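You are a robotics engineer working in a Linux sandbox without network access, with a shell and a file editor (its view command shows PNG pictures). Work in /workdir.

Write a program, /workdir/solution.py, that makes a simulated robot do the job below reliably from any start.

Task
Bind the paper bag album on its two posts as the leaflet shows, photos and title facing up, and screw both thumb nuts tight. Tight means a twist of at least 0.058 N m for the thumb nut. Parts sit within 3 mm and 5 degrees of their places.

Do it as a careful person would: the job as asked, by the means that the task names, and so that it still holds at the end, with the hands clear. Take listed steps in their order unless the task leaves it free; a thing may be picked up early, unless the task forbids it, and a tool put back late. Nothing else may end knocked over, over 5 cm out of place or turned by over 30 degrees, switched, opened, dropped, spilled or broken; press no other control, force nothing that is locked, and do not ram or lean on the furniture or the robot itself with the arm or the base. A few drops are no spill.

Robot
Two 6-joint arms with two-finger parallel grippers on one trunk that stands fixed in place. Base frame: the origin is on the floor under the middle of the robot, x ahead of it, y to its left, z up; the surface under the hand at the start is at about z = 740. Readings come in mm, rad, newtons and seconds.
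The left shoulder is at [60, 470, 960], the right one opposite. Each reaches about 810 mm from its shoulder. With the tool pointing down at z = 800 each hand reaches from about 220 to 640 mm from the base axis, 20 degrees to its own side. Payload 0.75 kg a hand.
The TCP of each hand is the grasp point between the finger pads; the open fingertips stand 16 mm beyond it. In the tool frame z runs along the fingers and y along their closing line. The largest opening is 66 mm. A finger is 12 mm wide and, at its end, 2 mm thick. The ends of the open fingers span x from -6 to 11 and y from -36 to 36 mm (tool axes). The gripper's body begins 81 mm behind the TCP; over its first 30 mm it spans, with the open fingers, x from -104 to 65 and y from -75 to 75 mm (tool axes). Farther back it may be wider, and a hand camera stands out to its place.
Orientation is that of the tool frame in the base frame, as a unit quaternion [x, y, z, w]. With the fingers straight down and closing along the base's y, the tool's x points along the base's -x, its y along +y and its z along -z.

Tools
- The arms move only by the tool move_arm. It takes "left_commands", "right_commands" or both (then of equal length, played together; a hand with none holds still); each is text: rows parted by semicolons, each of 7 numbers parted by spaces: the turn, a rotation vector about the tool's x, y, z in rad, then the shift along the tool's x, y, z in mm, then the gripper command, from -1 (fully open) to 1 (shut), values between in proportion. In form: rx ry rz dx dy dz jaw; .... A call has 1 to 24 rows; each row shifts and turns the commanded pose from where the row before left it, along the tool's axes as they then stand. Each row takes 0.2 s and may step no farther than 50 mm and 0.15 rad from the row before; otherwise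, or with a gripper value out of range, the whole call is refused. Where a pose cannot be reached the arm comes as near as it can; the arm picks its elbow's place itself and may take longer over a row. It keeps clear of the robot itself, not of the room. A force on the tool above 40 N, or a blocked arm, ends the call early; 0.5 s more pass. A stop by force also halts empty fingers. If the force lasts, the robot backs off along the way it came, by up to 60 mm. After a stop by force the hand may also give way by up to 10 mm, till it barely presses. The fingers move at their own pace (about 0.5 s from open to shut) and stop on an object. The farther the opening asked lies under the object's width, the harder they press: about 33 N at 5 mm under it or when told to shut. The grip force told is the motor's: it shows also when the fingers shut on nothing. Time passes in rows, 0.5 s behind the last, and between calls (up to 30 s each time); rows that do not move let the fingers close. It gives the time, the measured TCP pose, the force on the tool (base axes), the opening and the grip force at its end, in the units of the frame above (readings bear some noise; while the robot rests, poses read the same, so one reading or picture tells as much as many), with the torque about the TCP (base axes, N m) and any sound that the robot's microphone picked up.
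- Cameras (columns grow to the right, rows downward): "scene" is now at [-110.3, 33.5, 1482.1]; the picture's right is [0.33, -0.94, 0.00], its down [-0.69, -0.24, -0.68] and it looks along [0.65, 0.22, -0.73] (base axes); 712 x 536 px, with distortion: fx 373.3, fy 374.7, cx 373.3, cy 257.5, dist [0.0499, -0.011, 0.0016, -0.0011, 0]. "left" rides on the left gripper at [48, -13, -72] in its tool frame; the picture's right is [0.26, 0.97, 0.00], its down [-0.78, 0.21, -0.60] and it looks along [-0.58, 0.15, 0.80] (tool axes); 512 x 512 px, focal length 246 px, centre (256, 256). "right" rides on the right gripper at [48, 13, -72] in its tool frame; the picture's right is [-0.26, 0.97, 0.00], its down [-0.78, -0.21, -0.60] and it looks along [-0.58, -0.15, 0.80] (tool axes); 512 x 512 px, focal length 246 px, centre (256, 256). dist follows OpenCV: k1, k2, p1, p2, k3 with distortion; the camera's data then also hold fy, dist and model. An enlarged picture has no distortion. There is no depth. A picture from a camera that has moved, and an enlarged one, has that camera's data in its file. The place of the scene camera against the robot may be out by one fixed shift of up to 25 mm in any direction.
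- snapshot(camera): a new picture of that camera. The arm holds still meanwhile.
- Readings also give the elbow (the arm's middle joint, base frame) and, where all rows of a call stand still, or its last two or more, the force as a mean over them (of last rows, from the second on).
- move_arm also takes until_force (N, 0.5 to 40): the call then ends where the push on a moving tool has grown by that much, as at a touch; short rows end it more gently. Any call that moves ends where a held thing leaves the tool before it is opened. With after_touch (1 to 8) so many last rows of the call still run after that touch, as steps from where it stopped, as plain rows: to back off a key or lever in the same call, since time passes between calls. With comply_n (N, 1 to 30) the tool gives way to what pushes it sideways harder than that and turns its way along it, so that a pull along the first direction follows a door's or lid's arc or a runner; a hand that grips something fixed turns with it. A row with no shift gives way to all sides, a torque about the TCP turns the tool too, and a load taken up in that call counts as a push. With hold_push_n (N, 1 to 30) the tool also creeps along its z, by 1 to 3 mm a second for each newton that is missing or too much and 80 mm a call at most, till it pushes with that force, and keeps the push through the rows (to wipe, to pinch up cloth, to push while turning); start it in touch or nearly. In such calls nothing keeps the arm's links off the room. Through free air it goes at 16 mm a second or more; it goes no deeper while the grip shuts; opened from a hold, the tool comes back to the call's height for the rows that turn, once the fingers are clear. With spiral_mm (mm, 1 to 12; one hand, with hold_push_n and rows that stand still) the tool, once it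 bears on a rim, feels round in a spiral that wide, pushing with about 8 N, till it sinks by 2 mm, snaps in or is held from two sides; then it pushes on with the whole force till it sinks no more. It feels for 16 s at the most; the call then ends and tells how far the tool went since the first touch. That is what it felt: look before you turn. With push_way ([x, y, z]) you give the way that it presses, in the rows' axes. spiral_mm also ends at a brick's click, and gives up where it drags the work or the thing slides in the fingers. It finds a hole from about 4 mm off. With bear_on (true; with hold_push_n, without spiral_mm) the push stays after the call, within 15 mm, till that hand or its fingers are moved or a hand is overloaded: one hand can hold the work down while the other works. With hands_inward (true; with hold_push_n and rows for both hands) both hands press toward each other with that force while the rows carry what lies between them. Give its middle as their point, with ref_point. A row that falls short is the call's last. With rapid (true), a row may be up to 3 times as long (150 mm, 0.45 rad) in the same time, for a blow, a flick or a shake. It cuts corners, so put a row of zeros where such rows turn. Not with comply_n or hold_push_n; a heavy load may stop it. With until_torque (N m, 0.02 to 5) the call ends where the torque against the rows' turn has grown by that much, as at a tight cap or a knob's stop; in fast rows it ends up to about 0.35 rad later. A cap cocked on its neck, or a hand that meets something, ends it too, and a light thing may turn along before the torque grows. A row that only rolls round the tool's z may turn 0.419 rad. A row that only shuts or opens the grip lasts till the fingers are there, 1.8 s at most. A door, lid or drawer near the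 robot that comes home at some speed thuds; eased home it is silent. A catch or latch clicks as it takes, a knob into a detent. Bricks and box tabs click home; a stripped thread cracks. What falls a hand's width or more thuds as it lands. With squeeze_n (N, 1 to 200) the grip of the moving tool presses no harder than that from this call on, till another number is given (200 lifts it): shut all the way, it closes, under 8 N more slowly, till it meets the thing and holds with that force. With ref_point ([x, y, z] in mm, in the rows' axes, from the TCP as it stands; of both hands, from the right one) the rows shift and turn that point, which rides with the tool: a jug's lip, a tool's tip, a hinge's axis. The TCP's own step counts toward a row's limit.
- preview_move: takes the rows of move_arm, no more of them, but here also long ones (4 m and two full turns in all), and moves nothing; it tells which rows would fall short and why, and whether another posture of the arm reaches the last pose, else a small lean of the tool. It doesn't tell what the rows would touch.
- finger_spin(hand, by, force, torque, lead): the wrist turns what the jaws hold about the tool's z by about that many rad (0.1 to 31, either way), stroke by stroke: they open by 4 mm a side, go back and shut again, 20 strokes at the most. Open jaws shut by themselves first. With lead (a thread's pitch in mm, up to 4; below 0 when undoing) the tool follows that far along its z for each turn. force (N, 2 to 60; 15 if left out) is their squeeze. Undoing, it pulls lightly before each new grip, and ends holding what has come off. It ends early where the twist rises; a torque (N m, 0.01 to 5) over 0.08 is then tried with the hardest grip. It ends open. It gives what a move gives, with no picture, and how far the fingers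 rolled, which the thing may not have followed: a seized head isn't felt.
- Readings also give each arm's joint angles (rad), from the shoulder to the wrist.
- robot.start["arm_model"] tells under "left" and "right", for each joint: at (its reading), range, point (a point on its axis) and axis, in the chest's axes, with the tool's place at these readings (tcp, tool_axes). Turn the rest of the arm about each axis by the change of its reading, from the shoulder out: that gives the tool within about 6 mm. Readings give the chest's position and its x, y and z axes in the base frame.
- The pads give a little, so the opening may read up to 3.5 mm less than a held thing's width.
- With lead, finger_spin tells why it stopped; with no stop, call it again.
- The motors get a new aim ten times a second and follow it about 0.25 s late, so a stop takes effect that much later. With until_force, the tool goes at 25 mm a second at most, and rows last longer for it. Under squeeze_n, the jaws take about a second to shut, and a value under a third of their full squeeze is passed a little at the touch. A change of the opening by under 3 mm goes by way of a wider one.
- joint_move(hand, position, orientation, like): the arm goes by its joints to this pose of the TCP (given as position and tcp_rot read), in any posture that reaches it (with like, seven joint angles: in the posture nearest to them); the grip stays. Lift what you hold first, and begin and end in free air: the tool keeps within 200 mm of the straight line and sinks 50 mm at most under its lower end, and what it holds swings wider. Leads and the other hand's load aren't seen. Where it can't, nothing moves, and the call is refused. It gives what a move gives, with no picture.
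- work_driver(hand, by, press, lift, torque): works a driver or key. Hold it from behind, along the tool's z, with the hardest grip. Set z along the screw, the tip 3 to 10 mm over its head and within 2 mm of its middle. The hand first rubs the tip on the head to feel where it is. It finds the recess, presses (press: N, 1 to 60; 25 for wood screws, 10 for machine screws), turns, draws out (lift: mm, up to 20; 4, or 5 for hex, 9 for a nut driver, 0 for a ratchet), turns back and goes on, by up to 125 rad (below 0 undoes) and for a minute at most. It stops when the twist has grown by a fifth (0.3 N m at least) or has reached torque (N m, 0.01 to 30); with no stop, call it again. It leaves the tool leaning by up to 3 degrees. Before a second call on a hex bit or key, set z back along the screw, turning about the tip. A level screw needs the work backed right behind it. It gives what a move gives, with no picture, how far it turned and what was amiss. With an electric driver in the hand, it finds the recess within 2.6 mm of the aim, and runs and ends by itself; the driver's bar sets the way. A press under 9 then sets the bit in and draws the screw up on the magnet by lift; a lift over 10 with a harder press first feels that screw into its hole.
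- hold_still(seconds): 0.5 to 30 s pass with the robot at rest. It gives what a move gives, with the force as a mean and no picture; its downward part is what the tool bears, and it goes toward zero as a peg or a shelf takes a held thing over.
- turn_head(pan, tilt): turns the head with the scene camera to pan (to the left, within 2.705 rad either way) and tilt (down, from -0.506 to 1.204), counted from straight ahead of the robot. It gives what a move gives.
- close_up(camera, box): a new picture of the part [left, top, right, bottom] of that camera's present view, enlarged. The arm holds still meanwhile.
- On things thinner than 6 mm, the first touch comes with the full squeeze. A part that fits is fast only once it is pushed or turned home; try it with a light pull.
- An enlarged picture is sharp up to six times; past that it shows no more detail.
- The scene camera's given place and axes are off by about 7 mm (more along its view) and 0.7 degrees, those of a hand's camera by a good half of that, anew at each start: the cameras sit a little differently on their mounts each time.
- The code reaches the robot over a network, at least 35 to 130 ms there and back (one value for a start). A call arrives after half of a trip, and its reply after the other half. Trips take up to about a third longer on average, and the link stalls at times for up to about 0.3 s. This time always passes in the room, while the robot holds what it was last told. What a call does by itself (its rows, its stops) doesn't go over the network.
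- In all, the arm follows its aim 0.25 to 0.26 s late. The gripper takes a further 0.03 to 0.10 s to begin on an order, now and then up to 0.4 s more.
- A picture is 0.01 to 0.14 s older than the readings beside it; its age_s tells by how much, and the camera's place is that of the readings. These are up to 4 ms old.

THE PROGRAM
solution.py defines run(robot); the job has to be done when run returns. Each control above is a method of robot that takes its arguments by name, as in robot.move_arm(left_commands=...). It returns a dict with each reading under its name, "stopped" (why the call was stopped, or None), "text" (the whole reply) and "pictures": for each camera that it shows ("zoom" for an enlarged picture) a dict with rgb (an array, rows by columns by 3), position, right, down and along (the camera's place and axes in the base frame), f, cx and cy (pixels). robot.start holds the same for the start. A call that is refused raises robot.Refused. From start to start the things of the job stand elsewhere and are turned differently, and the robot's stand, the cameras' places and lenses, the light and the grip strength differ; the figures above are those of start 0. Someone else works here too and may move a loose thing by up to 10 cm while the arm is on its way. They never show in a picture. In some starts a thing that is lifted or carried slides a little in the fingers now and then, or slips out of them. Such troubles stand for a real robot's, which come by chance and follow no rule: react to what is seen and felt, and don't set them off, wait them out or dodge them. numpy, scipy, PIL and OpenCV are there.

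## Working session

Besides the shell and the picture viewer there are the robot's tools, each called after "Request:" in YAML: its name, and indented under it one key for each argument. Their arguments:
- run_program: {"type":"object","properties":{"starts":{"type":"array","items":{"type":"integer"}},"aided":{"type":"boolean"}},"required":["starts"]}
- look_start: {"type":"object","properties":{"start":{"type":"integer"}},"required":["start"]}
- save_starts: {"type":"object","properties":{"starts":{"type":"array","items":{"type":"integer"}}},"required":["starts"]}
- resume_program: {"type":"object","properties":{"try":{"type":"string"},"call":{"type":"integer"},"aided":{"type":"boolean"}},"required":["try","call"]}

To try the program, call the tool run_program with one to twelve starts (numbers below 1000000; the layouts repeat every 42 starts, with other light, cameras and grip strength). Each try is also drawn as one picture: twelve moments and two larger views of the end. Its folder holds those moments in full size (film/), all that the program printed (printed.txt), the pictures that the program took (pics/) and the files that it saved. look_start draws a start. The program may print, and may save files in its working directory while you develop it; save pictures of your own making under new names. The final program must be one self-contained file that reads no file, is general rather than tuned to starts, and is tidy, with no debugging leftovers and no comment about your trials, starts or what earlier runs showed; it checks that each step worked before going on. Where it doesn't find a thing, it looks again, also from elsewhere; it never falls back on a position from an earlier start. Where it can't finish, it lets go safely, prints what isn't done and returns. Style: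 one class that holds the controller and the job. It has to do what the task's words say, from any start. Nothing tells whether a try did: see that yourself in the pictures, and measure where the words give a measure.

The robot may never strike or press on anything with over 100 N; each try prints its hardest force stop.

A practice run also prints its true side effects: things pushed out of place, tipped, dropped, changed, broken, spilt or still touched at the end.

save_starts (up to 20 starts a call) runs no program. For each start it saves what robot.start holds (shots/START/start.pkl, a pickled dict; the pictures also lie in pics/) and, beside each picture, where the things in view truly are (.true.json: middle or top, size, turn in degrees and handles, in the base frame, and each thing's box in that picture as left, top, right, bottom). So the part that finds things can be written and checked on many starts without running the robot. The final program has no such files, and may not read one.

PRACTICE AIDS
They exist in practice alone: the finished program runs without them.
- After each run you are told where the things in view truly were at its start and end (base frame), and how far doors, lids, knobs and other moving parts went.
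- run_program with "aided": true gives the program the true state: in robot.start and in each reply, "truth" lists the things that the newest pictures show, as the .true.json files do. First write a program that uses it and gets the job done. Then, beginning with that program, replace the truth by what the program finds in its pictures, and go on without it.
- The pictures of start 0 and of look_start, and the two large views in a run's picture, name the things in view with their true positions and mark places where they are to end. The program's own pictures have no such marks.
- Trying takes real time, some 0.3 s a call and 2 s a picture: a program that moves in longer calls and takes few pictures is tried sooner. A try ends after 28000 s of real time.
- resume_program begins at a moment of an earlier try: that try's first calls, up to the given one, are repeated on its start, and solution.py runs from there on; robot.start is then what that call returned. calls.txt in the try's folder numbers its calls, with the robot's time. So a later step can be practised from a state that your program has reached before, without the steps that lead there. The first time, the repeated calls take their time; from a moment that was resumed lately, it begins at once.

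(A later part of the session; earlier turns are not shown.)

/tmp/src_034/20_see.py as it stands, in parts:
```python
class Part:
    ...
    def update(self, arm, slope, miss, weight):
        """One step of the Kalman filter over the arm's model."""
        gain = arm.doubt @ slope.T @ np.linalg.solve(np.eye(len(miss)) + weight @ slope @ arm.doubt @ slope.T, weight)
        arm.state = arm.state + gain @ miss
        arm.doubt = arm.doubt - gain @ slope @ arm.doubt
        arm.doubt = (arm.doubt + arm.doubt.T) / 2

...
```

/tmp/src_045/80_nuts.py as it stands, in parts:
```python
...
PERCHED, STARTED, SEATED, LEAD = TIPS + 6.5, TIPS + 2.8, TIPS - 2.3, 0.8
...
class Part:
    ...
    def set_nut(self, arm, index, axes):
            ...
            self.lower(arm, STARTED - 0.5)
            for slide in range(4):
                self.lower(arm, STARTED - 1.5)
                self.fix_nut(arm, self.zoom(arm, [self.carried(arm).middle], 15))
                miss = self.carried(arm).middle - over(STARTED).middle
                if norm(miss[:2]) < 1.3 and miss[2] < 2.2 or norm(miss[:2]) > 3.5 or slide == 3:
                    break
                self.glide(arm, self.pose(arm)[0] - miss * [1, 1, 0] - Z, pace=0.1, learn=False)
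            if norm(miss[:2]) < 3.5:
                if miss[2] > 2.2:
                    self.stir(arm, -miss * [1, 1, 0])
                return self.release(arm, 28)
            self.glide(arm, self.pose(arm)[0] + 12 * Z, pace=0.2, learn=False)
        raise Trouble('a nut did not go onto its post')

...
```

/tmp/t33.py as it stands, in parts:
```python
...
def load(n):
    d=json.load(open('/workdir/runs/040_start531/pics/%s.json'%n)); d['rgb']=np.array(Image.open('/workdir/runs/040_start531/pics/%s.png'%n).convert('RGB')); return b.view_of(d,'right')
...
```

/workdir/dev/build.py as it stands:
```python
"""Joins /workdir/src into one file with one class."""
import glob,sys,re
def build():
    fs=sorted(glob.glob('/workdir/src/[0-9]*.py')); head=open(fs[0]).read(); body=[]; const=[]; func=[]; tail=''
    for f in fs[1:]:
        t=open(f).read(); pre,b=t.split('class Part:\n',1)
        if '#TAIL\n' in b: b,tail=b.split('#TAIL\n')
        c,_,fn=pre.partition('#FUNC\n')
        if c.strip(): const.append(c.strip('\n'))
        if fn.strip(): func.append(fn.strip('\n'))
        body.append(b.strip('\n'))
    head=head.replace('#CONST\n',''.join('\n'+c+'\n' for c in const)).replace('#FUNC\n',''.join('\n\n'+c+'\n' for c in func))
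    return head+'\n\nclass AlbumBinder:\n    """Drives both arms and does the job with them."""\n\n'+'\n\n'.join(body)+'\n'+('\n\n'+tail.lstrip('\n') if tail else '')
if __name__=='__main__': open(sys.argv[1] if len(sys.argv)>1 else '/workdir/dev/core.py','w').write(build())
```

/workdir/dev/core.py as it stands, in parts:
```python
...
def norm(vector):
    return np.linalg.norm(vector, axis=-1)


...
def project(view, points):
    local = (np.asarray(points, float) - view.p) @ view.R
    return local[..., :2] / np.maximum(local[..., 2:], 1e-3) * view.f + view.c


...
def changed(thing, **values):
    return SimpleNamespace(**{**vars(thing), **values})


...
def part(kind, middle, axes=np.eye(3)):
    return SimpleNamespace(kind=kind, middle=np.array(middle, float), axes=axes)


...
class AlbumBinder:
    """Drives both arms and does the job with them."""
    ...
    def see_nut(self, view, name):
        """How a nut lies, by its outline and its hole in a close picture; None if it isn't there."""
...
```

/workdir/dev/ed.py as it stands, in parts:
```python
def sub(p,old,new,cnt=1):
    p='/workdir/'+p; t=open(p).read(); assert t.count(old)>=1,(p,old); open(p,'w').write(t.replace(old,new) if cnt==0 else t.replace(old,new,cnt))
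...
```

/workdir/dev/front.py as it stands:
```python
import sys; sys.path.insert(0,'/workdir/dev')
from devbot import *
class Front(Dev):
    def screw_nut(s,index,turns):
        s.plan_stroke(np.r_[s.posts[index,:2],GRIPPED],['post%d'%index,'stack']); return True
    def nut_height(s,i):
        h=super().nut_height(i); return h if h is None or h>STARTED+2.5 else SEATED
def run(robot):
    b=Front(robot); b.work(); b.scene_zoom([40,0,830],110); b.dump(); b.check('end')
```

```bash
cd /workdir; sed -n '/def bore/,/def see_strip/p' src/45_survey.py | head -90; python3 dev/sv.py 047_start759 4 0.55 375 378 382 392; cat runs/04*/out.txt runs/03[7-9]*/out.txt | grep -B1 STIRRED | grep "held nut" | sed 's/.*rel//' | tr -d '[]' | awk '{printf "%s ",$3}'
```

```text
    def bore(view, nut):
        """How sharp a step the picture has round the hole in a nut's underside."""
        mouths = nut.middle + lattice(*[np.linspace(-0.9, 0.9, 7)] * 2, [-NUT[2]]) @ nut.axes.T
        points = mouths[:, None, None] + [ring(0, 2.6 + out, nut.axes)[:, 0] for out in (-0.9, -0.3, 0.3, 0.9)]
        pixels = project(view, points).reshape(-1, 24, 2).astype(np.float32)
        soft = cv2.GaussianBlur(view.rgb[..., :2].astype(np.float32), (0, 0), 0.8)
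        logs = np.log(cv2.remap(soft, pixels, None, cv2.INTER_LINEAR) + 8).reshape(-1, 4, 24, 2)
        return norm(logs[:, 2] - logs[:, 1] - (logs[:, 3] - logs[:, 0]) / 3).mean(1).max()

    def see_nut(self, view, name):
        """How a nut lies, by its outline and its hole in a close picture; None if it isn't there."""
        pixels = self.brass(view)
        if not len(pixels):
            return None
        pixel = pixels[norm(pixels - project(view, self.loose[name].middle)).argmin()]
        coarse = shrunk(view, max(0.25 / self.grain(view), 1))

        def fitted(floor, tilt, heading):
            axes = about(Z, heading) @ about(Y, tilt)
            guess = part('nut', at_height(view, pixel, floor + lying_height(axes[:, 2])), axes)
            seen, fit = self.sightings(coarse, self.outline_of(coarse, guess), guess.middle, 4, 1)
            middle = at_height(coarse, seen[0], guess.middle[2]) if len(fit) else guess.middle
            return changed(guess, middle=middle, floor=floor, lie=np.array([tilt, heading]),
                           facing=unit(view.p - middle) @ axes[:, 2],
                           worth=1 + fit.sum() * (1 if abs(np.sin(2 * tilt)) < 0.01 else 0.9))

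        def best_of(nuts):
            return max(nuts, key=lambda found: found.worth, default=None)

        nuts = []
        for place in self.floors(view, pixel, NUT[2]):
            may_lean = distances(place, self.obstacles([name, 'table'] + ['board', 'nest', 'stack', *BRACKETS] * int(place[2] > MAT))) < 14
            tilts = np.radians([30, 50, 70, 90, 115, 145] if may_lean else [90])
            nuts += [fitted(place[2] - NUT[2], *lie) for lie in [(0, 0), (np.pi, 0), *lattice(tilts, np.arange(24) * np.pi / 12)]]
        best = best_of(nuts)
        if best is None or best.worth < (1.4 if best.floor > 800 else 1.27):
            return None
        sure = False
        if abs(best.facing) > 0.55:
            step = self.bore(view, best_of(found for found in nuts if found.facing < -0.3) or best)
            best, sure = best_of(found for found in nuts if (found.facing < 0) == (step > 0.11)), not 0.08 < step < 0.25
        if abs(np.sin(best.lie[0])) > 0.01:
            tilts = [0] if abs(np.cos(best.lie[0])) < 0.01 else np.arange(-2, 3) * 0.08
            best = best_of(fitted(best.floor, *lie) for lie in best.lie + lattice(tilts, np.arange(-3, 4) * 0.05))
        return changed(best, sure=sure)

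    def look_at(self, points, distance, without=(), toward=Z):
        """Sets a hand's camera before these points; gives its arm and its picture, or None twice."""
        for arm in sorted(self.arms, key=lambda arm: norm(np.mean(points, 0) + arm.state[ORIGIN] - arm.shoulder)):
            self.park(self.other(arm))
            posture = self.viewpoint(arm, points, distance, toward, 0.8, without)
            if posture is not None:
                self.travel(arm, posture)
                return arm, self.look(arm)
        return None, None

    def inspect(self, name):
        """Looks at a nut from close by, and at one of its ends, to learn how it lies; forgets it if it isn't there."""
        toward = unit(Z - 0.3 * X)
        for attempt in range(3):
            arm, _ = self.look_at([self.loose[name].middle + 7 * Z], 130 + 30 * attempt, [name, 'board'], toward)
            if arm is not None:
                nut = self.see_nut(self.zoom(arm, [self.loose[name].middle], 34), name)
                if nut is None:
                    break
                self.loose[name], end = nut, nut.axes[:, 2] * [1, 1, 0] + 0.3 * nut.axes[2, 2] ** 8 * Y
                if nut.sure:
                    break
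                toward = unit(Z + 1.3 * end * (-1) ** (attempt + ((self.shoulder(arm) - nut.middle) @ end < 0)))
        if self.loose[name].worth < 1:
            del self.loose[name]

    def known(self, kind):
        """The names of the loose strips, or of the nuts that have been inspected."""
        return [name for name, thing in self.loose.items() if thing.kind == kind and (kind == 'strip' or thing.worth > 1)]

    def search(self, kind, needed):
        """Looks for strips or nuts till so many are known: with the scene camera, then wherever that can't see."""
        self.survey()
        for spot in [None, *[[x, y, MAT + 8] for x, y in HIDDEN], [40, 0, self.top + 8]]:
            if spot is not None:
                arm, view = self.look_at([spot], 230, self.loose)
                if arm is not None:
                    self.note_loose(view, spot[2] + 20 if kind == 'nut' else 800)
            for name, thing in list(self.loose.items()):
                if kind == thing.kind == 'nut' and thing.worth < 1:
                    self.inspect(name)
            if len(self.known(kind)) >= needed:
                return
5.79 5.83 8.59 
```

View /tmp/m.png

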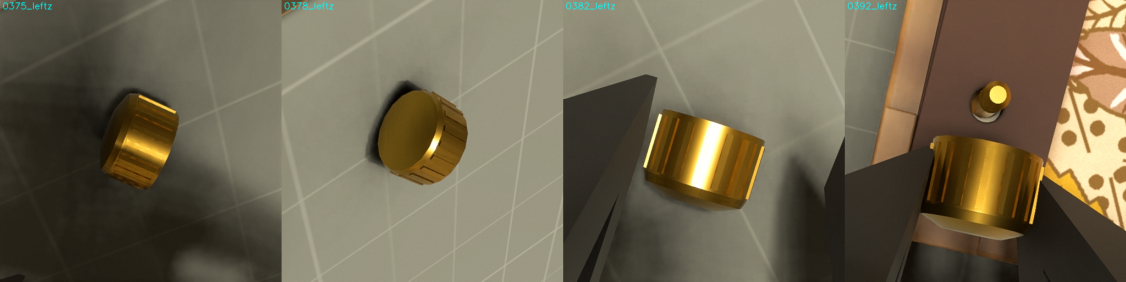

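```bash
cd /workdir; python3 - <<'E'
import sys; sys.path.insert(0,'dev')
from ed import *
sub('src/45_survey.py',"""        pixel = pixels[norm(pixels - project(view, self.loose[name].middle)).argmin()]
""","""        earlier = self.loose[name]
        pixel = pixels[norm(pixels - project(view, earlier.middle)).argmin()]
""")
sub('src/45_survey.py',"""            return max(nuts, key=lambda found: found.worth, default=None)
""","""            \"\"\"Outlines of different lies look alike aslant, so the axis that an earlier look gave is favoured.\"\"\"
            axis = earlier.axes[:, 2] * (earlier.worth > 1)
            return max(nuts, key=lambda found: found.worth + 0.12 * min(abs(found.axes[:, 2] @ axis), 0.9), default=None)
""")
sub('src/80_nuts.py',"            if norm(miss[:2]) < 3.5:\n","            if norm(miss[:2]) < 3.5 and miss[2] < PERCHED - STARTED + 1:\n")
E
python3 dev/build.py; awk '$1>=430 && $1<=690' runs/047_start759/out.txt | grep -v "TRUTH\|look\|settle\|jaws\|TRUE\|held nut\|post moved\|squares" | cut -c1-140 | head -40; sed -n '/def note_loose/,/def bore/p' src/45_survey.py | head -50
```

```text
433   survey
460   see_nut None
463   see_nut None
466   see_nut None
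469   see_nut None
469   DRAW? [] False
469 TROUBLE RuntimeError('no loose nut was found within reach') fetch:1752 < fasten:1988
471 STEP fasten (0, 2) t 783.4 real 1316
474   nut height None [0.15]
478   survey
504   see_nut None
507   see_nut None
510   see_nut (array([107.76,  67.62, 767.  ]), array([0.95, 0.31, 0.  ]), np.float32(1.32))
514   see_nut None
517   see_nut None
517   DRAW? ['nut25'] False
524   PULLED left t 879.8 [-45.48 232.16 779.12] z [ 0.06 -0.01 -1.  ] w 6.6 21.4 F [-0.8, 0.1, -11.0]
525   PULLED [(array([-33.,  -1., 774.]), 5.0)]
531   BEARINGS [437.26 166.85   0.  ] 4.5995158121661115 []
534   survey n[108, 68, 767]
560   survey n[108, 68, 767]
560   plan nut25 left 17.1 [-50. 130. 767.] [107.76  67.62 767.  ] tool [-0.3  -0.16 -0.94] skew 0.19
566   loose fit 0.23 share 0.67 [105.16  66.36 767.  ] moved [-2.61 -1.26  0.  ] 0.0
566   NOT THERE
571   survey
596   see_nut None
599   see_nut None
602   see_nut None
605   see_nut None
608   see_nut None
608   DRAW? [] True
608 TROUBLE RuntimeError('no loose nut was found within reach') fetch:1752 < fasten:1988
610 STEP fasten (0, 3) t 1014.3 real 1738
613   nut height None [0.17]
617   survey
644   see_nut (array([ 24.47,  50.18, 849.5 ]), array([0., 0., 1.]), np.float32(1.46))
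647   see_nut None
650   see_nut None
653   see_nut None
656   see_nut None
    def note_loose(self, view, ceiling=800):
        """Enters the loose strips and nuts that a picture shows; higher than the ceiling, brass may be print."""
        for thing, worth in [*self.spot_strips(view), *self.spot_nuts(view, ceiling)]:
            thing.worth = worth
            same = [name for name, other in self.loose.items() if other.kind == thing.kind
                    and norm(other.middle - thing.middle) < 26
                    and (thing.kind == 'nut' or abs((other.middle - thing.middle) @ thing.axes[:, 1]) < 14)]
            if not same or self.loose[same[0]].worth < worth:
                self.loose[same[0] if same else '%s%d' % (thing.kind, next(self.numbers))] = thing

    def survey(self):
        """Finds the loose things anew with the scene camera."""
        for arm in self.arms:
            self.park(arm)
        inspected = [self.loose[name] for name in self.known('nut')]
        self.loose = {name: thing for name, thing in self.loose.items()
                      if not self.visible(self.head, thing.middle[None], [name])[0]}
        for y in (-250, 20, 290):
            self.note_loose(self.scene(lattice([-205, 205], [y - 135, y + 135], [745])))
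        for name, thing in self.loose.items():
            if thing.kind == 'nut':
                self.loose[name] = next((nut for nut in inspected if norm(nut.middle - thing.middle) < 5), thing)

    @staticmethod
    def bore(view, nut):
```

```bash
cd /workdir; cat > /tmp/t9.py <<'E'
import sys; sys.path.insert(0,'/workdir/dev')
from core import *
import pickle
b=AlbumBinder.__new__(AlbumBinder); d='runs/047_start759/'
b.__dict__.update(pickle.load(open(d+'ck_fasten1.pkl','rb')))
b.loose={'n':changed(part('nut',[-128,70,764]),worth=.5)}
for n in (375,378):
    x=b.see_nut(pickle.load(open(d+'v%04d_leftz.pkl'%n,'rb')),'n'); b.loose['n']=x; print(x.middle.round(1),x.axes[:,2].round(2),x.worth,x.sure)
E
python3 /tmp/t9.py; cp dev/front.py solution.py
```

```text
[-129.5   68.8  767. ] [-0.71 -0.71  0.  ] 1.5079501 False
[-131.2   67.2  767. ] [-0.63 -0.77  0.  ] 1.6031322 True
```

Request:
run_program:
  starts: [801,803,820,823,832,838,835,836,837,839,798,800]
  aided: true

```text
start 801: the program ran to its end; ended at 672 s after 406 calls; force stops 0; side effects: none; picture: runs/048_start801/film.png
truly, at the start (base frame, mm): paper bag page middle [521.0, -55.0, 819.0], turned -180.0 degrees; spacer strip middle [339.0, 325.0, 760.0], turned 40.0 degrees; paper bag page middle [347.0, -55.0, 819.0], turned -180.0 degrees; spacer strip middle [370.0, 145.0, 760.0], turned -10.0 degrees; paper bag page middle [463.0, -55.0, 819.0], turned -180.0 degrees; spacer strip middle [360.0, 432.0, 760.0], turned -68.0 degrees; paper bag page middle [405.0, -55.0, 819.0], turned -180.0 degrees; spacer strip middle [461.0, 284.0, 760.0], turned 120.0 degrees; floral front cover middle [582.0, -55.0, 822.0], turned -19.0 degrees; thumb nut middle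 [664.0, 138.0, 747.0], turned 20.0 degrees; thumb nut middle [622.0, 293.0, 765.0], turned -141.0 degrees; post-bound back cover middle [505.0, 180.0, 826.0], turned -90.0 degrees; binding project board middle [465.0, 180.0, 774.0], turned -90.0 degrees
truly, at the end (base frame, mm): paper bag page middle [506.0, 179.0, 810.0], turned -91.0 degrees; spacer strip middle [505.0, 231.0, 820.0], turned -90.0 degrees; paper bag page middle [506.0, 179.0, 818.0], turned -90.0 degrees; spacer strip middle [505.0, 231.0, 812.0], turned 89.0 degrees; paper bag page middle [506.0, 180.0, 826.0], turned -90.0 degrees; spacer strip middle [505.0, 232.0, 828.0], turned 90.0 degrees; paper bag page middle [505.0, 180.0, 834.0], turned -90.0 degrees; spacer strip middle [505.0, 231.0, 836.0], turned -90.0 degrees; floral front cover middle [504.0, 179.0, 839.0], turned -91.0 degrees; thumb nut middle [471.0, 231.0, 853.0], turned 66.0 degrees; thumb nut middle [541.0, 231.0, 853.0], turned -81.0 degrees; post-bound back cover middle [506.0, 179.0, 826.0], turned -90.0 degrees

start 803: the program ran to its end; ended at 574 s after 363 calls; force stops 0; side effects: none; picture: runs/048_start803/film.png
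truly, at the start (base frame, mm): paper bag page middle [571.0, -255.0, 819.0], turned -180.0 degrees; spacer strip middle [426.0, 288.0, 760.0], turned 76.0 degrees; paper bag page middle [397.0, -255.0, 819.0], turned -180.0 degrees; spacer strip middle [463.0, 15.0, 760.0], turned -15.0 degrees; paper bag page middle [513.0, -255.0, 819.0], turned -180.0 degrees; spacer strip middle [421.0, 106.0, 760.0], turned -95.0 degrees; paper bag page middle [455.0, -255.0, 819.0], turned -180.0 degrees; spacer strip middle [570.0, 286.0, 770.0], turned -90.0 degrees; floral front cover middle [632.0, -255.0, 822.0], turned -17.0 degrees; thumb nut middle [636.0, 336.0, 750.0], turned 10.0 degrees; thumb nut middle [649.0, 205.0, 765.0], turned 120.0 degrees; post-bound back cover middle [555.0, -20.0, 826.0], turned -90.0 degrees; binding project board middle [515.0, -20.0, 774.0], turned -90.0 degrees
truly, at the end (base frame, mm): paper bag page middle [554.0, -20.0, 810.0], turned -90.0 degrees; spacer strip middle [554.0, 32.0, 820.0], turned -90.0 degrees; paper bag page middle [555.0, -19.0, 818.0], turned -90.0 degrees; spacer strip middle [554.0, 32.0, 836.0], turned 90.0 degrees; paper bag page middle [554.0, -20.0, 826.0], turned -90.0 degrees; spacer strip middle [554.0, 32.0, 812.0], turned -90.0 degrees; paper bag page middle [553.0, -19.0, 834.0], turned -91.0 degrees; spacer strip middle [555.0, 32.0, 828.0], turned -89.0 degrees; floral front cover middle [553.0, -20.0, 839.0], turned -91.0 degrees; thumb nut middle [520.0, 32.0, 853.0], turned -87.0 degrees; thumb nut middle [590.0, 32.0, 853.0], turned 148.0 degrees

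start 820: the program ran to its end; ended at 629 s after 404 calls; force stops 0; side effects: none; picture: runs/048_start820/film.png
truly, at the start (base frame, mm): paper bag page middle [571.0, -205.0, 819.0], turned -180.0 degrees; spacer strip middle [603.0, -96.0, 760.0], turned -101.0 degrees; paper bag page middle [397.0, -205.0, 819.0], turned -180.0 degrees; spacer strip middle [438.0, -43.0, 760.0], turned -18.0 degrees; paper bag page middle [513.0, -205.0, 819.0], turned -180.0 degrees; spacer strip middle [400.0, 323.0, 760.0], turned -80.0 degrees; paper bag page middle [455.0, -205.0, 819.0], turned -180.0 degrees; spacer strip middle [384.0, 77.0, 760.0], turned 45.0 degrees; floral front cover middle [632.0, -205.0, 822.0], turned -21.0 degrees; thumb nut middle [574.0, 424.0, 748.0], turned -175.0 degrees; thumb nut middle [474.0, 224.0, 765.0], turned 33.0 degrees; post-bound back cover middle [555.0, 30.0, 826.0], turned -90.0 degrees; binding project board middle [515.0, 30.0, 774.0], turned -90.0 degrees
truly, at the end (base frame, mm): paper bag page middle [555.0, 29.0, 810.0], turned -90.0 degrees; spacer strip middle [555.0, 81.0, 836.0], turned 90.0 degrees; paper bag page middle [555.0, 29.0, 818.0], turned -90.0 degrees; spacer strip middle [555.0, 81.0, 828.0], turned 91.0 degrees; paper bag page middle [555.0, 29.0, 826.0], turned -90.0 degrees; spacer strip middle [555.0, 81.0, 812.0], turned 90.0 degrees; paper bag page middle [555.0, 29.0, 834.0], turned -90.0 degrees; spacer strip middle [556.0, 81.0, 820.0], turned 90.0 degrees; floral front cover middle [555.0, 29.0, 839.0], turned -90.0 degrees; thumb nut middle [521.0, 82.0, 853.0], turned -23.0 degrees; thumb nut middle [591.0, 82.0, 853.0], turned -37.0 degrees

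start 823: the program ran to its end; ended at 531 s after 349 calls; force stops 0; side effects: none; picture: runs/048_start823/film.png
truly, at the start (base frame, mm): paper bag page middle [521.0, -205.0, 819.0], turned -180.0 degrees; spacer strip middle [391.0, 79.0, 760.0], turned -42.0 degrees; paper bag page middle [347.0, -205.0, 819.0], turned -180.0 degrees; spacer strip middle [520.0, 242.0, 770.0], turned -90.0 degrees; paper bag page middle [463.0, -205.0, 819.0], turned -180.0 degrees; spacer strip middle [520.0, 289.0, 770.0], turned -90.0 degrees; paper bag page middle [405.0, -205.0, 819.0], turned -180.0 degrees; spacer strip middle [353.0, 216.0, 760.0], turned -5.0 degrees; floral front cover middle [582.0, -205.0, 822.0], turned -22.0 degrees; thumb nut middle [501.0, 382.0, 748.0], turned 0.0 degrees; thumb nut middle [440.0, -60.0, 765.0], turned -49.0 degrees; post-bound back cover middle [505.0, 30.0, 826.0], turned -90.0 degrees; binding project board middle [465.0, 30.0, 774.0], turned -90.0 degrees
truly, at the end (base frame, mm): paper bag page middle [504.0, 31.0, 810.0], turned -90.0 degrees; spacer strip middle [504.0, 83.0, 812.0], turned -90.0 degrees; paper bag page middle [505.0, 31.0, 818.0], turned -90.0 degrees; spacer strip middle [505.0, 83.0, 828.0], turned -91.0 degrees; paper bag page middle [504.0, 31.0, 826.0], turned -91.0 degrees; spacer strip middle [504.0, 82.0, 836.0], turned -90.0 degrees; paper bag page middle [504.0, 31.0, 834.0], turned -91.0 degrees; spacer strip middle [504.0, 83.0, 820.0], turned -90.0 degrees; floral front cover middle [503.0, 31.0, 839.0], turned -91.0 degrees; thumb nut middle [540.0, 83.0, 853.0], turned -158.0 degrees; thumb nut middle [470.0, 83.0, 853.0], turned -70.0 degrees

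start 832: the program ran to its end; ended at 547 s after 349 calls; force stops 0; side effects: none; picture: runs/048_start832/film.png
truly, at the start (base frame, mm): paper bag page middle [521.0, -255.0, 819.0], turned -180.0 degrees; spacer strip middle [376.0, 79.0, 760.0], turned 177.0 degrees; paper bag page middle [347.0, -255.0, 819.0], turned -180.0 degrees; spacer strip middle [375.0, 257.0, 760.0], turned -9.0 degrees; paper bag page middle [463.0, -255.0, 819.0], turned -180.0 degrees; spacer strip middle [439.0, 143.0, 760.0], turned 2.0 degrees; paper bag page middle [405.0, -255.0, 819.0], turned -180.0 degrees; spacer strip middle [544.0, 187.0, 760.0], turned 4.0 degrees; floral front cover middle [582.0, -255.0, 822.0], turned -23.0 degrees; thumb nut middle [303.0, 77.0, 765.0], turned -60.0 degrees; thumb nut middle [476.0, 334.0, 748.0], turned 172.0 degrees; post-bound back cover middle [505.0, -20.0, 826.0], turned -90.0 degrees; binding project board middle [465.0, -20.0, 774.0], turned -90.0 degrees
truly, at the end (base frame, mm): paper bag page middle [505.0, -20.0, 810.0], turned -90.0 degrees; spacer strip middle [505.0, 32.0, 812.0], turned -90.0 degrees; paper bag page middle [505.0, -20.0, 818.0], turned -90.0 degrees; spacer strip middle [506.0, 31.0, 836.0], turned -90.0 degrees; paper bag page middle [505.0, -20.0, 826.0], turned -90.0 degrees; spacer strip middle [505.0, 31.0, 820.0], turned 90.0 degrees; paper bag page middle [505.0, -21.0, 834.0], turned -90.0 degrees; spacer strip middle [505.0, 32.0, 828.0], turned 90.0 degrees; floral front cover middle [505.0, -21.0, 839.0], turned -91.0 degrees; thumb nut middle [540.0, 32.0, 853.0], turned -131.0 degrees; thumb nut middle [470.0, 32.0, 853.0], turned 23.0 degrees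; cloth middle [674.0, 483.0, 746.0], its own corners [[536.0, 586.0, 743.0], [535.0, 378.0, 745.0], [825.0, 403.0, 741.0], [811.0, 542.0, 741.0]], 59% lying open

start 838: the program ran to its end; ended at 682 s after 410 calls; force stops 0; side effects: none; picture: runs/048_start838/film.png
truly, at the start (base frame, mm): paper bag page middle [571.0, -305.0, 819.0], turned -180.0 degrees; spacer strip middle [437.0, 251.0, 760.0], turned 83.0 degrees; paper bag page middle [397.0, -305.0, 819.0], turned -180.0 degrees; spacer strip middle [657.0, 95.0, 760.0], turned 21.0 degrees; paper bag page middle [513.0, -305.0, 819.0], turned -180.0 degrees; spacer strip middle [570.0, 189.0, 770.0], turned -90.0 degrees; paper bag page middle [455.0, -305.0, 819.0], turned -180.0 degrees; spacer strip middle [387.0, -8.0, 760.0], turned 137.0 degrees; floral front cover middle [632.0, -305.0, 822.0], turned -19.0 degrees; thumb nut middle [327.0, -163.0, 747.0], turned -144.0 degrees; thumb nut middle [570.0, 17.0, 765.0], turned -32.0 degrees; cloth middle [724.0, 433.0, 746.0], its own corners [[586.0, 535.0, 743.0], [585.0, 328.0, 745.0], [875.0, 353.0, 741.0], [862.0, 491.0, 741.0]], 59% lying open
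truly, at the end (base frame, mm): paper bag page middle [554.0, -70.0, 810.0], turned -90.0 degrees; spacer strip middle [555.0, -18.0, 828.0], turned 91.0 degrees; paper bag page middle [555.0, -71.0, 818.0], turned -90.0 degrees; spacer strip middle [555.0, -18.0, 836.0], turned 89.0 degrees; paper bag page middle [555.0, -70.0, 826.0], turned -90.0 degrees; spacer strip middle [555.0, -19.0, 812.0], turned -90.0 degrees; paper bag page middle [553.0, -70.0, 834.0], turned -91.0 degrees; spacer strip middle [555.0, -19.0, 820.0], turned -90.0 degrees; floral front cover middle [554.0, -70.0, 839.0], turned -91.0 degrees; thumb nut middle [520.0, -18.0, 853.0], turned 132.0 degrees; thumb nut middle [590.0, -18.0, 853.0], turned -23.0 degrees

start 835: the program ran to its end; ended at 532 s after 320 calls; force stops 0; side effects: none; picture: runs/048_start835/film.png
truly, at the start (base frame, mm): paper bag page middle [471.0, -155.0, 819.0], turned -180.0 degrees; spacer strip middle [460.0, 221.0, 760.0], turned -24.0 degrees; paper bag page middle [297.0, -155.0, 819.0], turned -180.0 degrees; spacer strip middle [285.0, 355.0, 760.0], turned -26.0 degrees; paper bag page middle [413.0, -155.0, 819.0], turned -180.0 degrees; spacer strip middle [354.0, 189.0, 760.0], turned 5.0 degrees; paper bag page middle [355.0, -155.0, 819.0], turned -180.0 degrees; spacer strip middle [470.0, 386.0, 770.0], turned -90.0 degrees; floral front cover middle [532.0, -155.0, 822.0], turned -22.0 degrees; thumb nut middle [344.0, 64.0, 765.0], turned 26.0 degrees; thumb nut middle [596.0, 261.0, 747.0], turned 136.0 degrees; post-bound back cover middle [455.0, 80.0, 826.0], turned -90.0 degrees; binding project board middle [415.0, 80.0, 774.0], turned -90.0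 degrees
truly, at the end (base frame, mm): paper bag page middle [454.0, 81.0, 810.0], turned -90.0 degrees; spacer strip middle [454.0, 133.0, 820.0], turned 89.0 degrees; paper bag page middle [454.0, 81.0, 818.0], turned -91.0 degrees; spacer strip middle [454.0, 133.0, 836.0], turned 90.0 degrees; paper bag page middle [455.0, 81.0, 826.0], turned -89.0 degrees; spacer strip middle [455.0, 133.0, 812.0], turned 90.0 degrees; paper bag page middle [454.0, 80.0, 834.0], turned -90.0 degrees; spacer strip middle [455.0, 133.0, 828.0], turned 91.0 degrees; floral front cover middle [453.0, 81.0, 839.0], turned -91.0 degrees; thumb nut middle [489.0, 133.0, 853.0], turned -23.0 degrees; thumb nut middle [419.0, 132.0, 853.0], turned 136.0 degrees; cloth middle [624.0, 583.0, 746.0], its own corners [[486.0, 685.0, 743.0], [485.0, 478.0, 745.0], [775.0, 503.0, 741.0], [762.0, 641.0, 741.0]], 59% lying open

start 836: the program ran to its end; ended at 540 s after 371 calls; force stops 0; side effects: none; picture: runs/048_start836/film.png
truly, at the start (base frame, mm): paper bag page middle [471.0, -155.0, 819.0], turned -180.0 degrees; spacer strip middle [347.0, 15.0, 760.0], turned -148.0 degrees; paper bag page middle [297.0, -155.0, 819.0], turned -180.0 degrees; spacer strip middle [557.0, 366.0, 760.0], turned -19.0 degrees; paper bag page middle [413.0, -155.0, 819.0], turned -180.0 degrees; spacer strip middle [354.0, 339.0, 760.0], turned -142.0 degrees; paper bag page middle [355.0, -155.0, 819.0], turned -180.0 degrees; spacer strip middle [424.0, 415.0, 760.0], turned -90.0 degrees; floral front cover middle [532.0, -155.0, 822.0], turned -23.0 degrees; thumb nut middle [381.0, -72.0, 765.0], turned -127.0 degrees; thumb nut middle [312.0, 166.0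, 765.0], turned 24.0 degrees; post-bound back cover middle [455.0, 80.0, 826.0], turned -90.0 degrees; binding project board middle [415.0, 80.0, 774.0], turned -90.0 degrees; album binding leaflet middle [711.0, 190.0, 873.0], turned -93.0 degrees
truly, at the end (base frame, mm): paper bag page middle [453.0, 81.0, 810.0], turned -91.0 degrees; paper bag page middle [453.0, 81.0, 818.0], turned -91.0 degrees; spacer strip middle [454.0, 133.0, 820.0], turned -90.0 degrees; paper bag page middle [453.0, 81.0, 826.0], turned -91.0 degrees; spacer strip middle [454.0, 133.0, 812.0], turned 89.0 degrees; paper bag page middle [453.0, 81.0, 834.0], turned -91.0 degrees; spacer strip middle [454.0, 133.0, 828.0], turned 89.0 degrees; floral front cover middle [453.0, 81.0, 839.0], turned -91.0 degrees; thumb nut middle [420.0, 132.0, 853.0], turned -105.0 degrees; thumb nut middle [490.0, 132.0, 853.0], turned -46.0 degrees; cloth middle [624.0, 583.0, 746.0], its own corners [[486.0, 685.0, 743.0], [485.0, 478.0, 745.0], [775.0, 503.0, 741.0], [762.0, 641.0, 741.0]], 59% lying open

start 837: the program ran to its end; ended at 523 s after 343 calls; force stops 0; side effects: none; picture: runs/048_start837/film.png
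truly, at the start (base frame, mm): paper bag page middle [521.0, -155.0, 819.0], turned -180.0 degrees; spacer strip middle [333.0, 351.0, 760.0], turned 140.0 degrees; paper bag page middle [347.0, -155.0, 819.0], turned -180.0 degrees; spacer strip middle [391.0, 165.0, 760.0], turned -157.0 degrees; paper bag page middle [463.0, -155.0, 819.0], turned -180.0 degrees; spacer strip middle [336.0, 224.0, 760.0], turned -175.0 degrees; paper bag page middle [405.0, -155.0, 819.0], turned -180.0 degrees; spacer strip middle [520.0, 386.0, 770.0], turned -90.0 degrees; floral front cover middle [582.0, -155.0, 822.0], turned -22.0 degrees; thumb nut middle [470.0, 189.0, 765.0], turned 137.0 degrees; thumb nut middle [312.0, 117.0, 765.0], turned -70.0 degrees; post-bound back cover middle [505.0, 80.0, 826.0], turned -90.0 degrees; binding project board middle [465.0, 80.0, 774.0], turned -90.0 degrees
truly, at the end (base frame, mm): paper bag page middle [503.0, 80.0, 810.0], turned -91.0 degrees; spacer strip middle [504.0, 132.0, 828.0], turned -90.0 degrees; paper bag page middle [504.0, 79.0, 818.0], turned -90.0 degrees; spacer strip middle [504.0, 132.0, 836.0], turned -91.0 degrees; paper bag page middle [504.0, 80.0, 826.0], turned -91.0 degrees; spacer strip middle [504.0, 133.0, 812.0], turned 91.0 degrees; paper bag page middle [503.0, 80.0, 834.0], turned -91.0 degrees; spacer strip middle [504.0, 131.0, 820.0], turned 90.0 degrees; floral front cover middle [503.0, 80.0, 839.0], turned -91.0 degrees; thumb nut middle [470.0, 132.0, 853.0], turned -94.0 degrees; thumb nut middle [540.0, 132.0, 853.0], turned -140.0 degrees

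start 839: the program ran to its end; ended at 526 s after 344 calls; force stops 0; side effects: none; picture: runs/048_start839/film.png
truly, at the start (base frame, mm): paper bag page middle [521.0, -255.0, 819.0], turned -180.0 degrees; spacer strip middle [370.0, 129.0, 760.0], turned 114.0 degrees; paper bag page middle [347.0, -255.0, 819.0], turned -180.0 degrees; spacer strip middle [318.0, 248.0, 760.0], turned 4.0 degrees; paper bag page middle [463.0, -255.0, 819.0], turned -180.0 degrees; spacer strip middle [375.0, -6.0, 760.0], turned 124.0 degrees; paper bag page middle [405.0, -255.0, 819.0], turned -180.0 degrees; spacer strip middle [521.0, 240.0, 760.0], turned 141.0 degrees; floral front cover middle [582.0, -255.0, 822.0], turned -22.0 degrees; thumb nut middle [334.0, 57.0, 765.0], turned -74.0 degrees; thumb nut middle [353.0, 307.0, 765.0], turned -90.0 degrees; post-bound back cover middle [505.0, -20.0, 826.0], turned -90.0 degrees; binding project board middle [465.0, -20.0, 774.0], turned -90.0 degrees
truly, at the end (base frame, mm): paper bag page middle [505.0, -20.0, 810.0], turned -90.0 degrees; spacer strip middle [506.0, 32.0, 812.0], turned -90.0 degrees; paper bag page middle [506.0, -20.0, 818.0], turned -90.0 degrees; spacer strip middle [506.0, 33.0, 820.0], turned -91.0 degrees; paper bag page middle [505.0, -19.0, 826.0], turned -91.0 degrees; paper bag page middle [505.0, -20.0, 834.0], turned -91.0 degrees; spacer strip middle [506.0, 32.0, 828.0], turned 89.0 degrees; floral front cover middle [505.0, -19.0, 839.0], turned -90.0 degrees; thumb nut middle [541.0, 32.0, 853.0], turned 7.0 degrees; thumb nut middle [471.0, 32.0, 853.0], turned -128.0 degrees; cloth middle [674.0, 483.0, 746.0], its own corners [[536.0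, 585.0, 743.0], [535.0, 378.0, 745.0], [825.0, 403.0, 741.0], [812.0, 541.0, 741.0]], 59% lying open

start 798: the program ran to its end; ended at 552 s after 364 calls; force stops 0; side effects: none; picture: runs/048_start798/film.png
truly, at the start (base frame, mm): paper bag page middle [521.0, -55.0, 819.0], turned -180.0 degrees; spacer strip middle [541.0, 306.0, 760.0], turned -132.0 degrees; paper bag page middle [347.0, -55.0, 819.0], turned -180.0 degrees; spacer strip middle [349.0, 260.0, 760.0], turned -75.0 degrees; paper bag page middle [463.0, -55.0, 819.0], turned -180.0 degrees; spacer strip middle [400.0, 401.0, 760.0], turned -74.0 degrees; paper bag page middle [405.0, -55.0, 819.0], turned -180.0 degrees; spacer strip middle [520.0, 486.0, 770.0], turned -90.0 degrees; floral front cover middle [582.0, -55.0, 822.0], turned -22.0 degrees; thumb nut middle [527.0, 52.0, 765.0], turned -136.0 degrees; thumb nut middle [388.0, 97.0, 765.0], turned 17.0 degrees; post-bound back cover middle [505.0, 180.0, 826.0], turned -90.0 degrees; binding project board middle [465.0, 180.0, 774.0], turned -90.0 degrees
truly, at the end (base frame, mm): paper bag page middle [504.0, 181.0, 810.0], turned -90.0 degrees; spacer strip middle [504.0, 233.0, 836.0], turned -91.0 degrees; paper bag page middle [504.0, 181.0, 818.0], turned -90.0 degrees; spacer strip middle [504.0, 233.0, 812.0], turned 90.0 degrees; paper bag page middle [505.0, 181.0, 826.0], turned -90.0 degrees; spacer strip middle [504.0, 233.0, 820.0], turned 90.0 degrees; paper bag page middle [505.0, 181.0, 834.0], turned -90.0 degrees; spacer strip middle [504.0, 233.0, 828.0], turned 90.0 degrees; floral front cover middle [503.0, 181.0, 839.0], turned -91.0 degrees; thumb nut middle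 [470.0, 232.0, 853.0], turned -148.0 degrees; thumb nut middle [540.0, 232.0, 853.0], turned 22.0 degrees; post-bound back cover middle [505.0, 180.0, 826.0], turned -90.0 degrees

start 800: the program ran to its end; ended at 523 s after 345 calls; force stops 0; side effects: none; picture: runs/048_start800/film.png
truly, at the start (base frame, mm): paper bag page middle [471.0, -105.0, 819.0], turned -180.0 degrees; spacer strip middle [283.0, 202.0, 760.0], turned -172.0 degrees; paper bag page middle [297.0, -105.0, 819.0], turned -180.0 degrees; spacer strip middle [470.0, 342.0, 770.0], turned -90.0 degrees; paper bag page middle [413.0, -105.0, 819.0], turned -180.0 degrees; spacer strip middle [510.0, 229.0, 760.0], turned 88.0 degrees; paper bag page middle [355.0, -105.0, 819.0], turned -180.0 degrees; spacer strip middle [319.0, 429.0, 760.0], turned 92.0 degrees; floral front cover middle [532.0, -105.0, 822.0], turned -18.0 degrees; thumb nut middle [553.0, 389.0, 765.0], turned 135.0 degrees; thumb nut middle [342.0, 128.0, 765.0], turned -147.0 degrees; post-bound back cover middle [455.0, 130.0, 826.0], turned -90.0 degrees; binding project board middle [415.0, 130.0, 774.0], turned -90.0 degrees
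truly, at the end (base frame, mm): paper bag page middle [455.0, 131.0, 810.0], turned -90.0 degrees; spacer strip middle [455.0, 183.0, 812.0], turned 90.0 degrees; paper bag page middle [455.0, 129.0, 818.0], turned -90.0 degrees; spacer strip middle [455.0, 181.0, 820.0], turned 90.0 degrees; paper bag page middle [454.0, 130.0, 826.0], turned -91.0 degrees; paper bag page middle [454.0, 130.0, 834.0], turned -91.0 degrees; spacer strip middle [456.0, 181.0, 828.0], turned -90.0 degrees; floral front cover middle [454.0, 130.0, 839.0], turned -91.0 degrees; thumb nut middle [420.0, 182.0, 853.0], turned 97.0 degrees; thumb nut middle [490.0, 182.0, 853.0], turned 172.0 degrees; cloth middle [624.0, 633.0, 746.0], its own corners [[486.0, 735.0, 743.0], [485.0, 528.0, 745.0], [775.0, 553.0, 741.0], [762.0, 691.0, 741.0]], 59% lying open
```

```bash
cd /workdir; python3 dev/build.py solution.py; cp solution.py /tmp/sol_049.py; rm -rf /tmp/src_049; cp -r src /tmp/src_049; wc solution.py; python3 -c "import ast;ast.parse(open('solution.py').read())"; grep -n "open(\|truth\|pickle\|imwrite\|\.save" solution.py | head; grep -H "TROUBLE\|NOT THERE\|MISSED\|STOP\|SOUND" runs/048_*/out.txt | cut -c1-170 | head -30
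```

```text
  2068  14303 114923 solution.py
runs/048_start838/out.txt:296 TROUBLE RuntimeError('a post was not seen') fix_post:1850 < set_nut:1873 < fasten:1992
```

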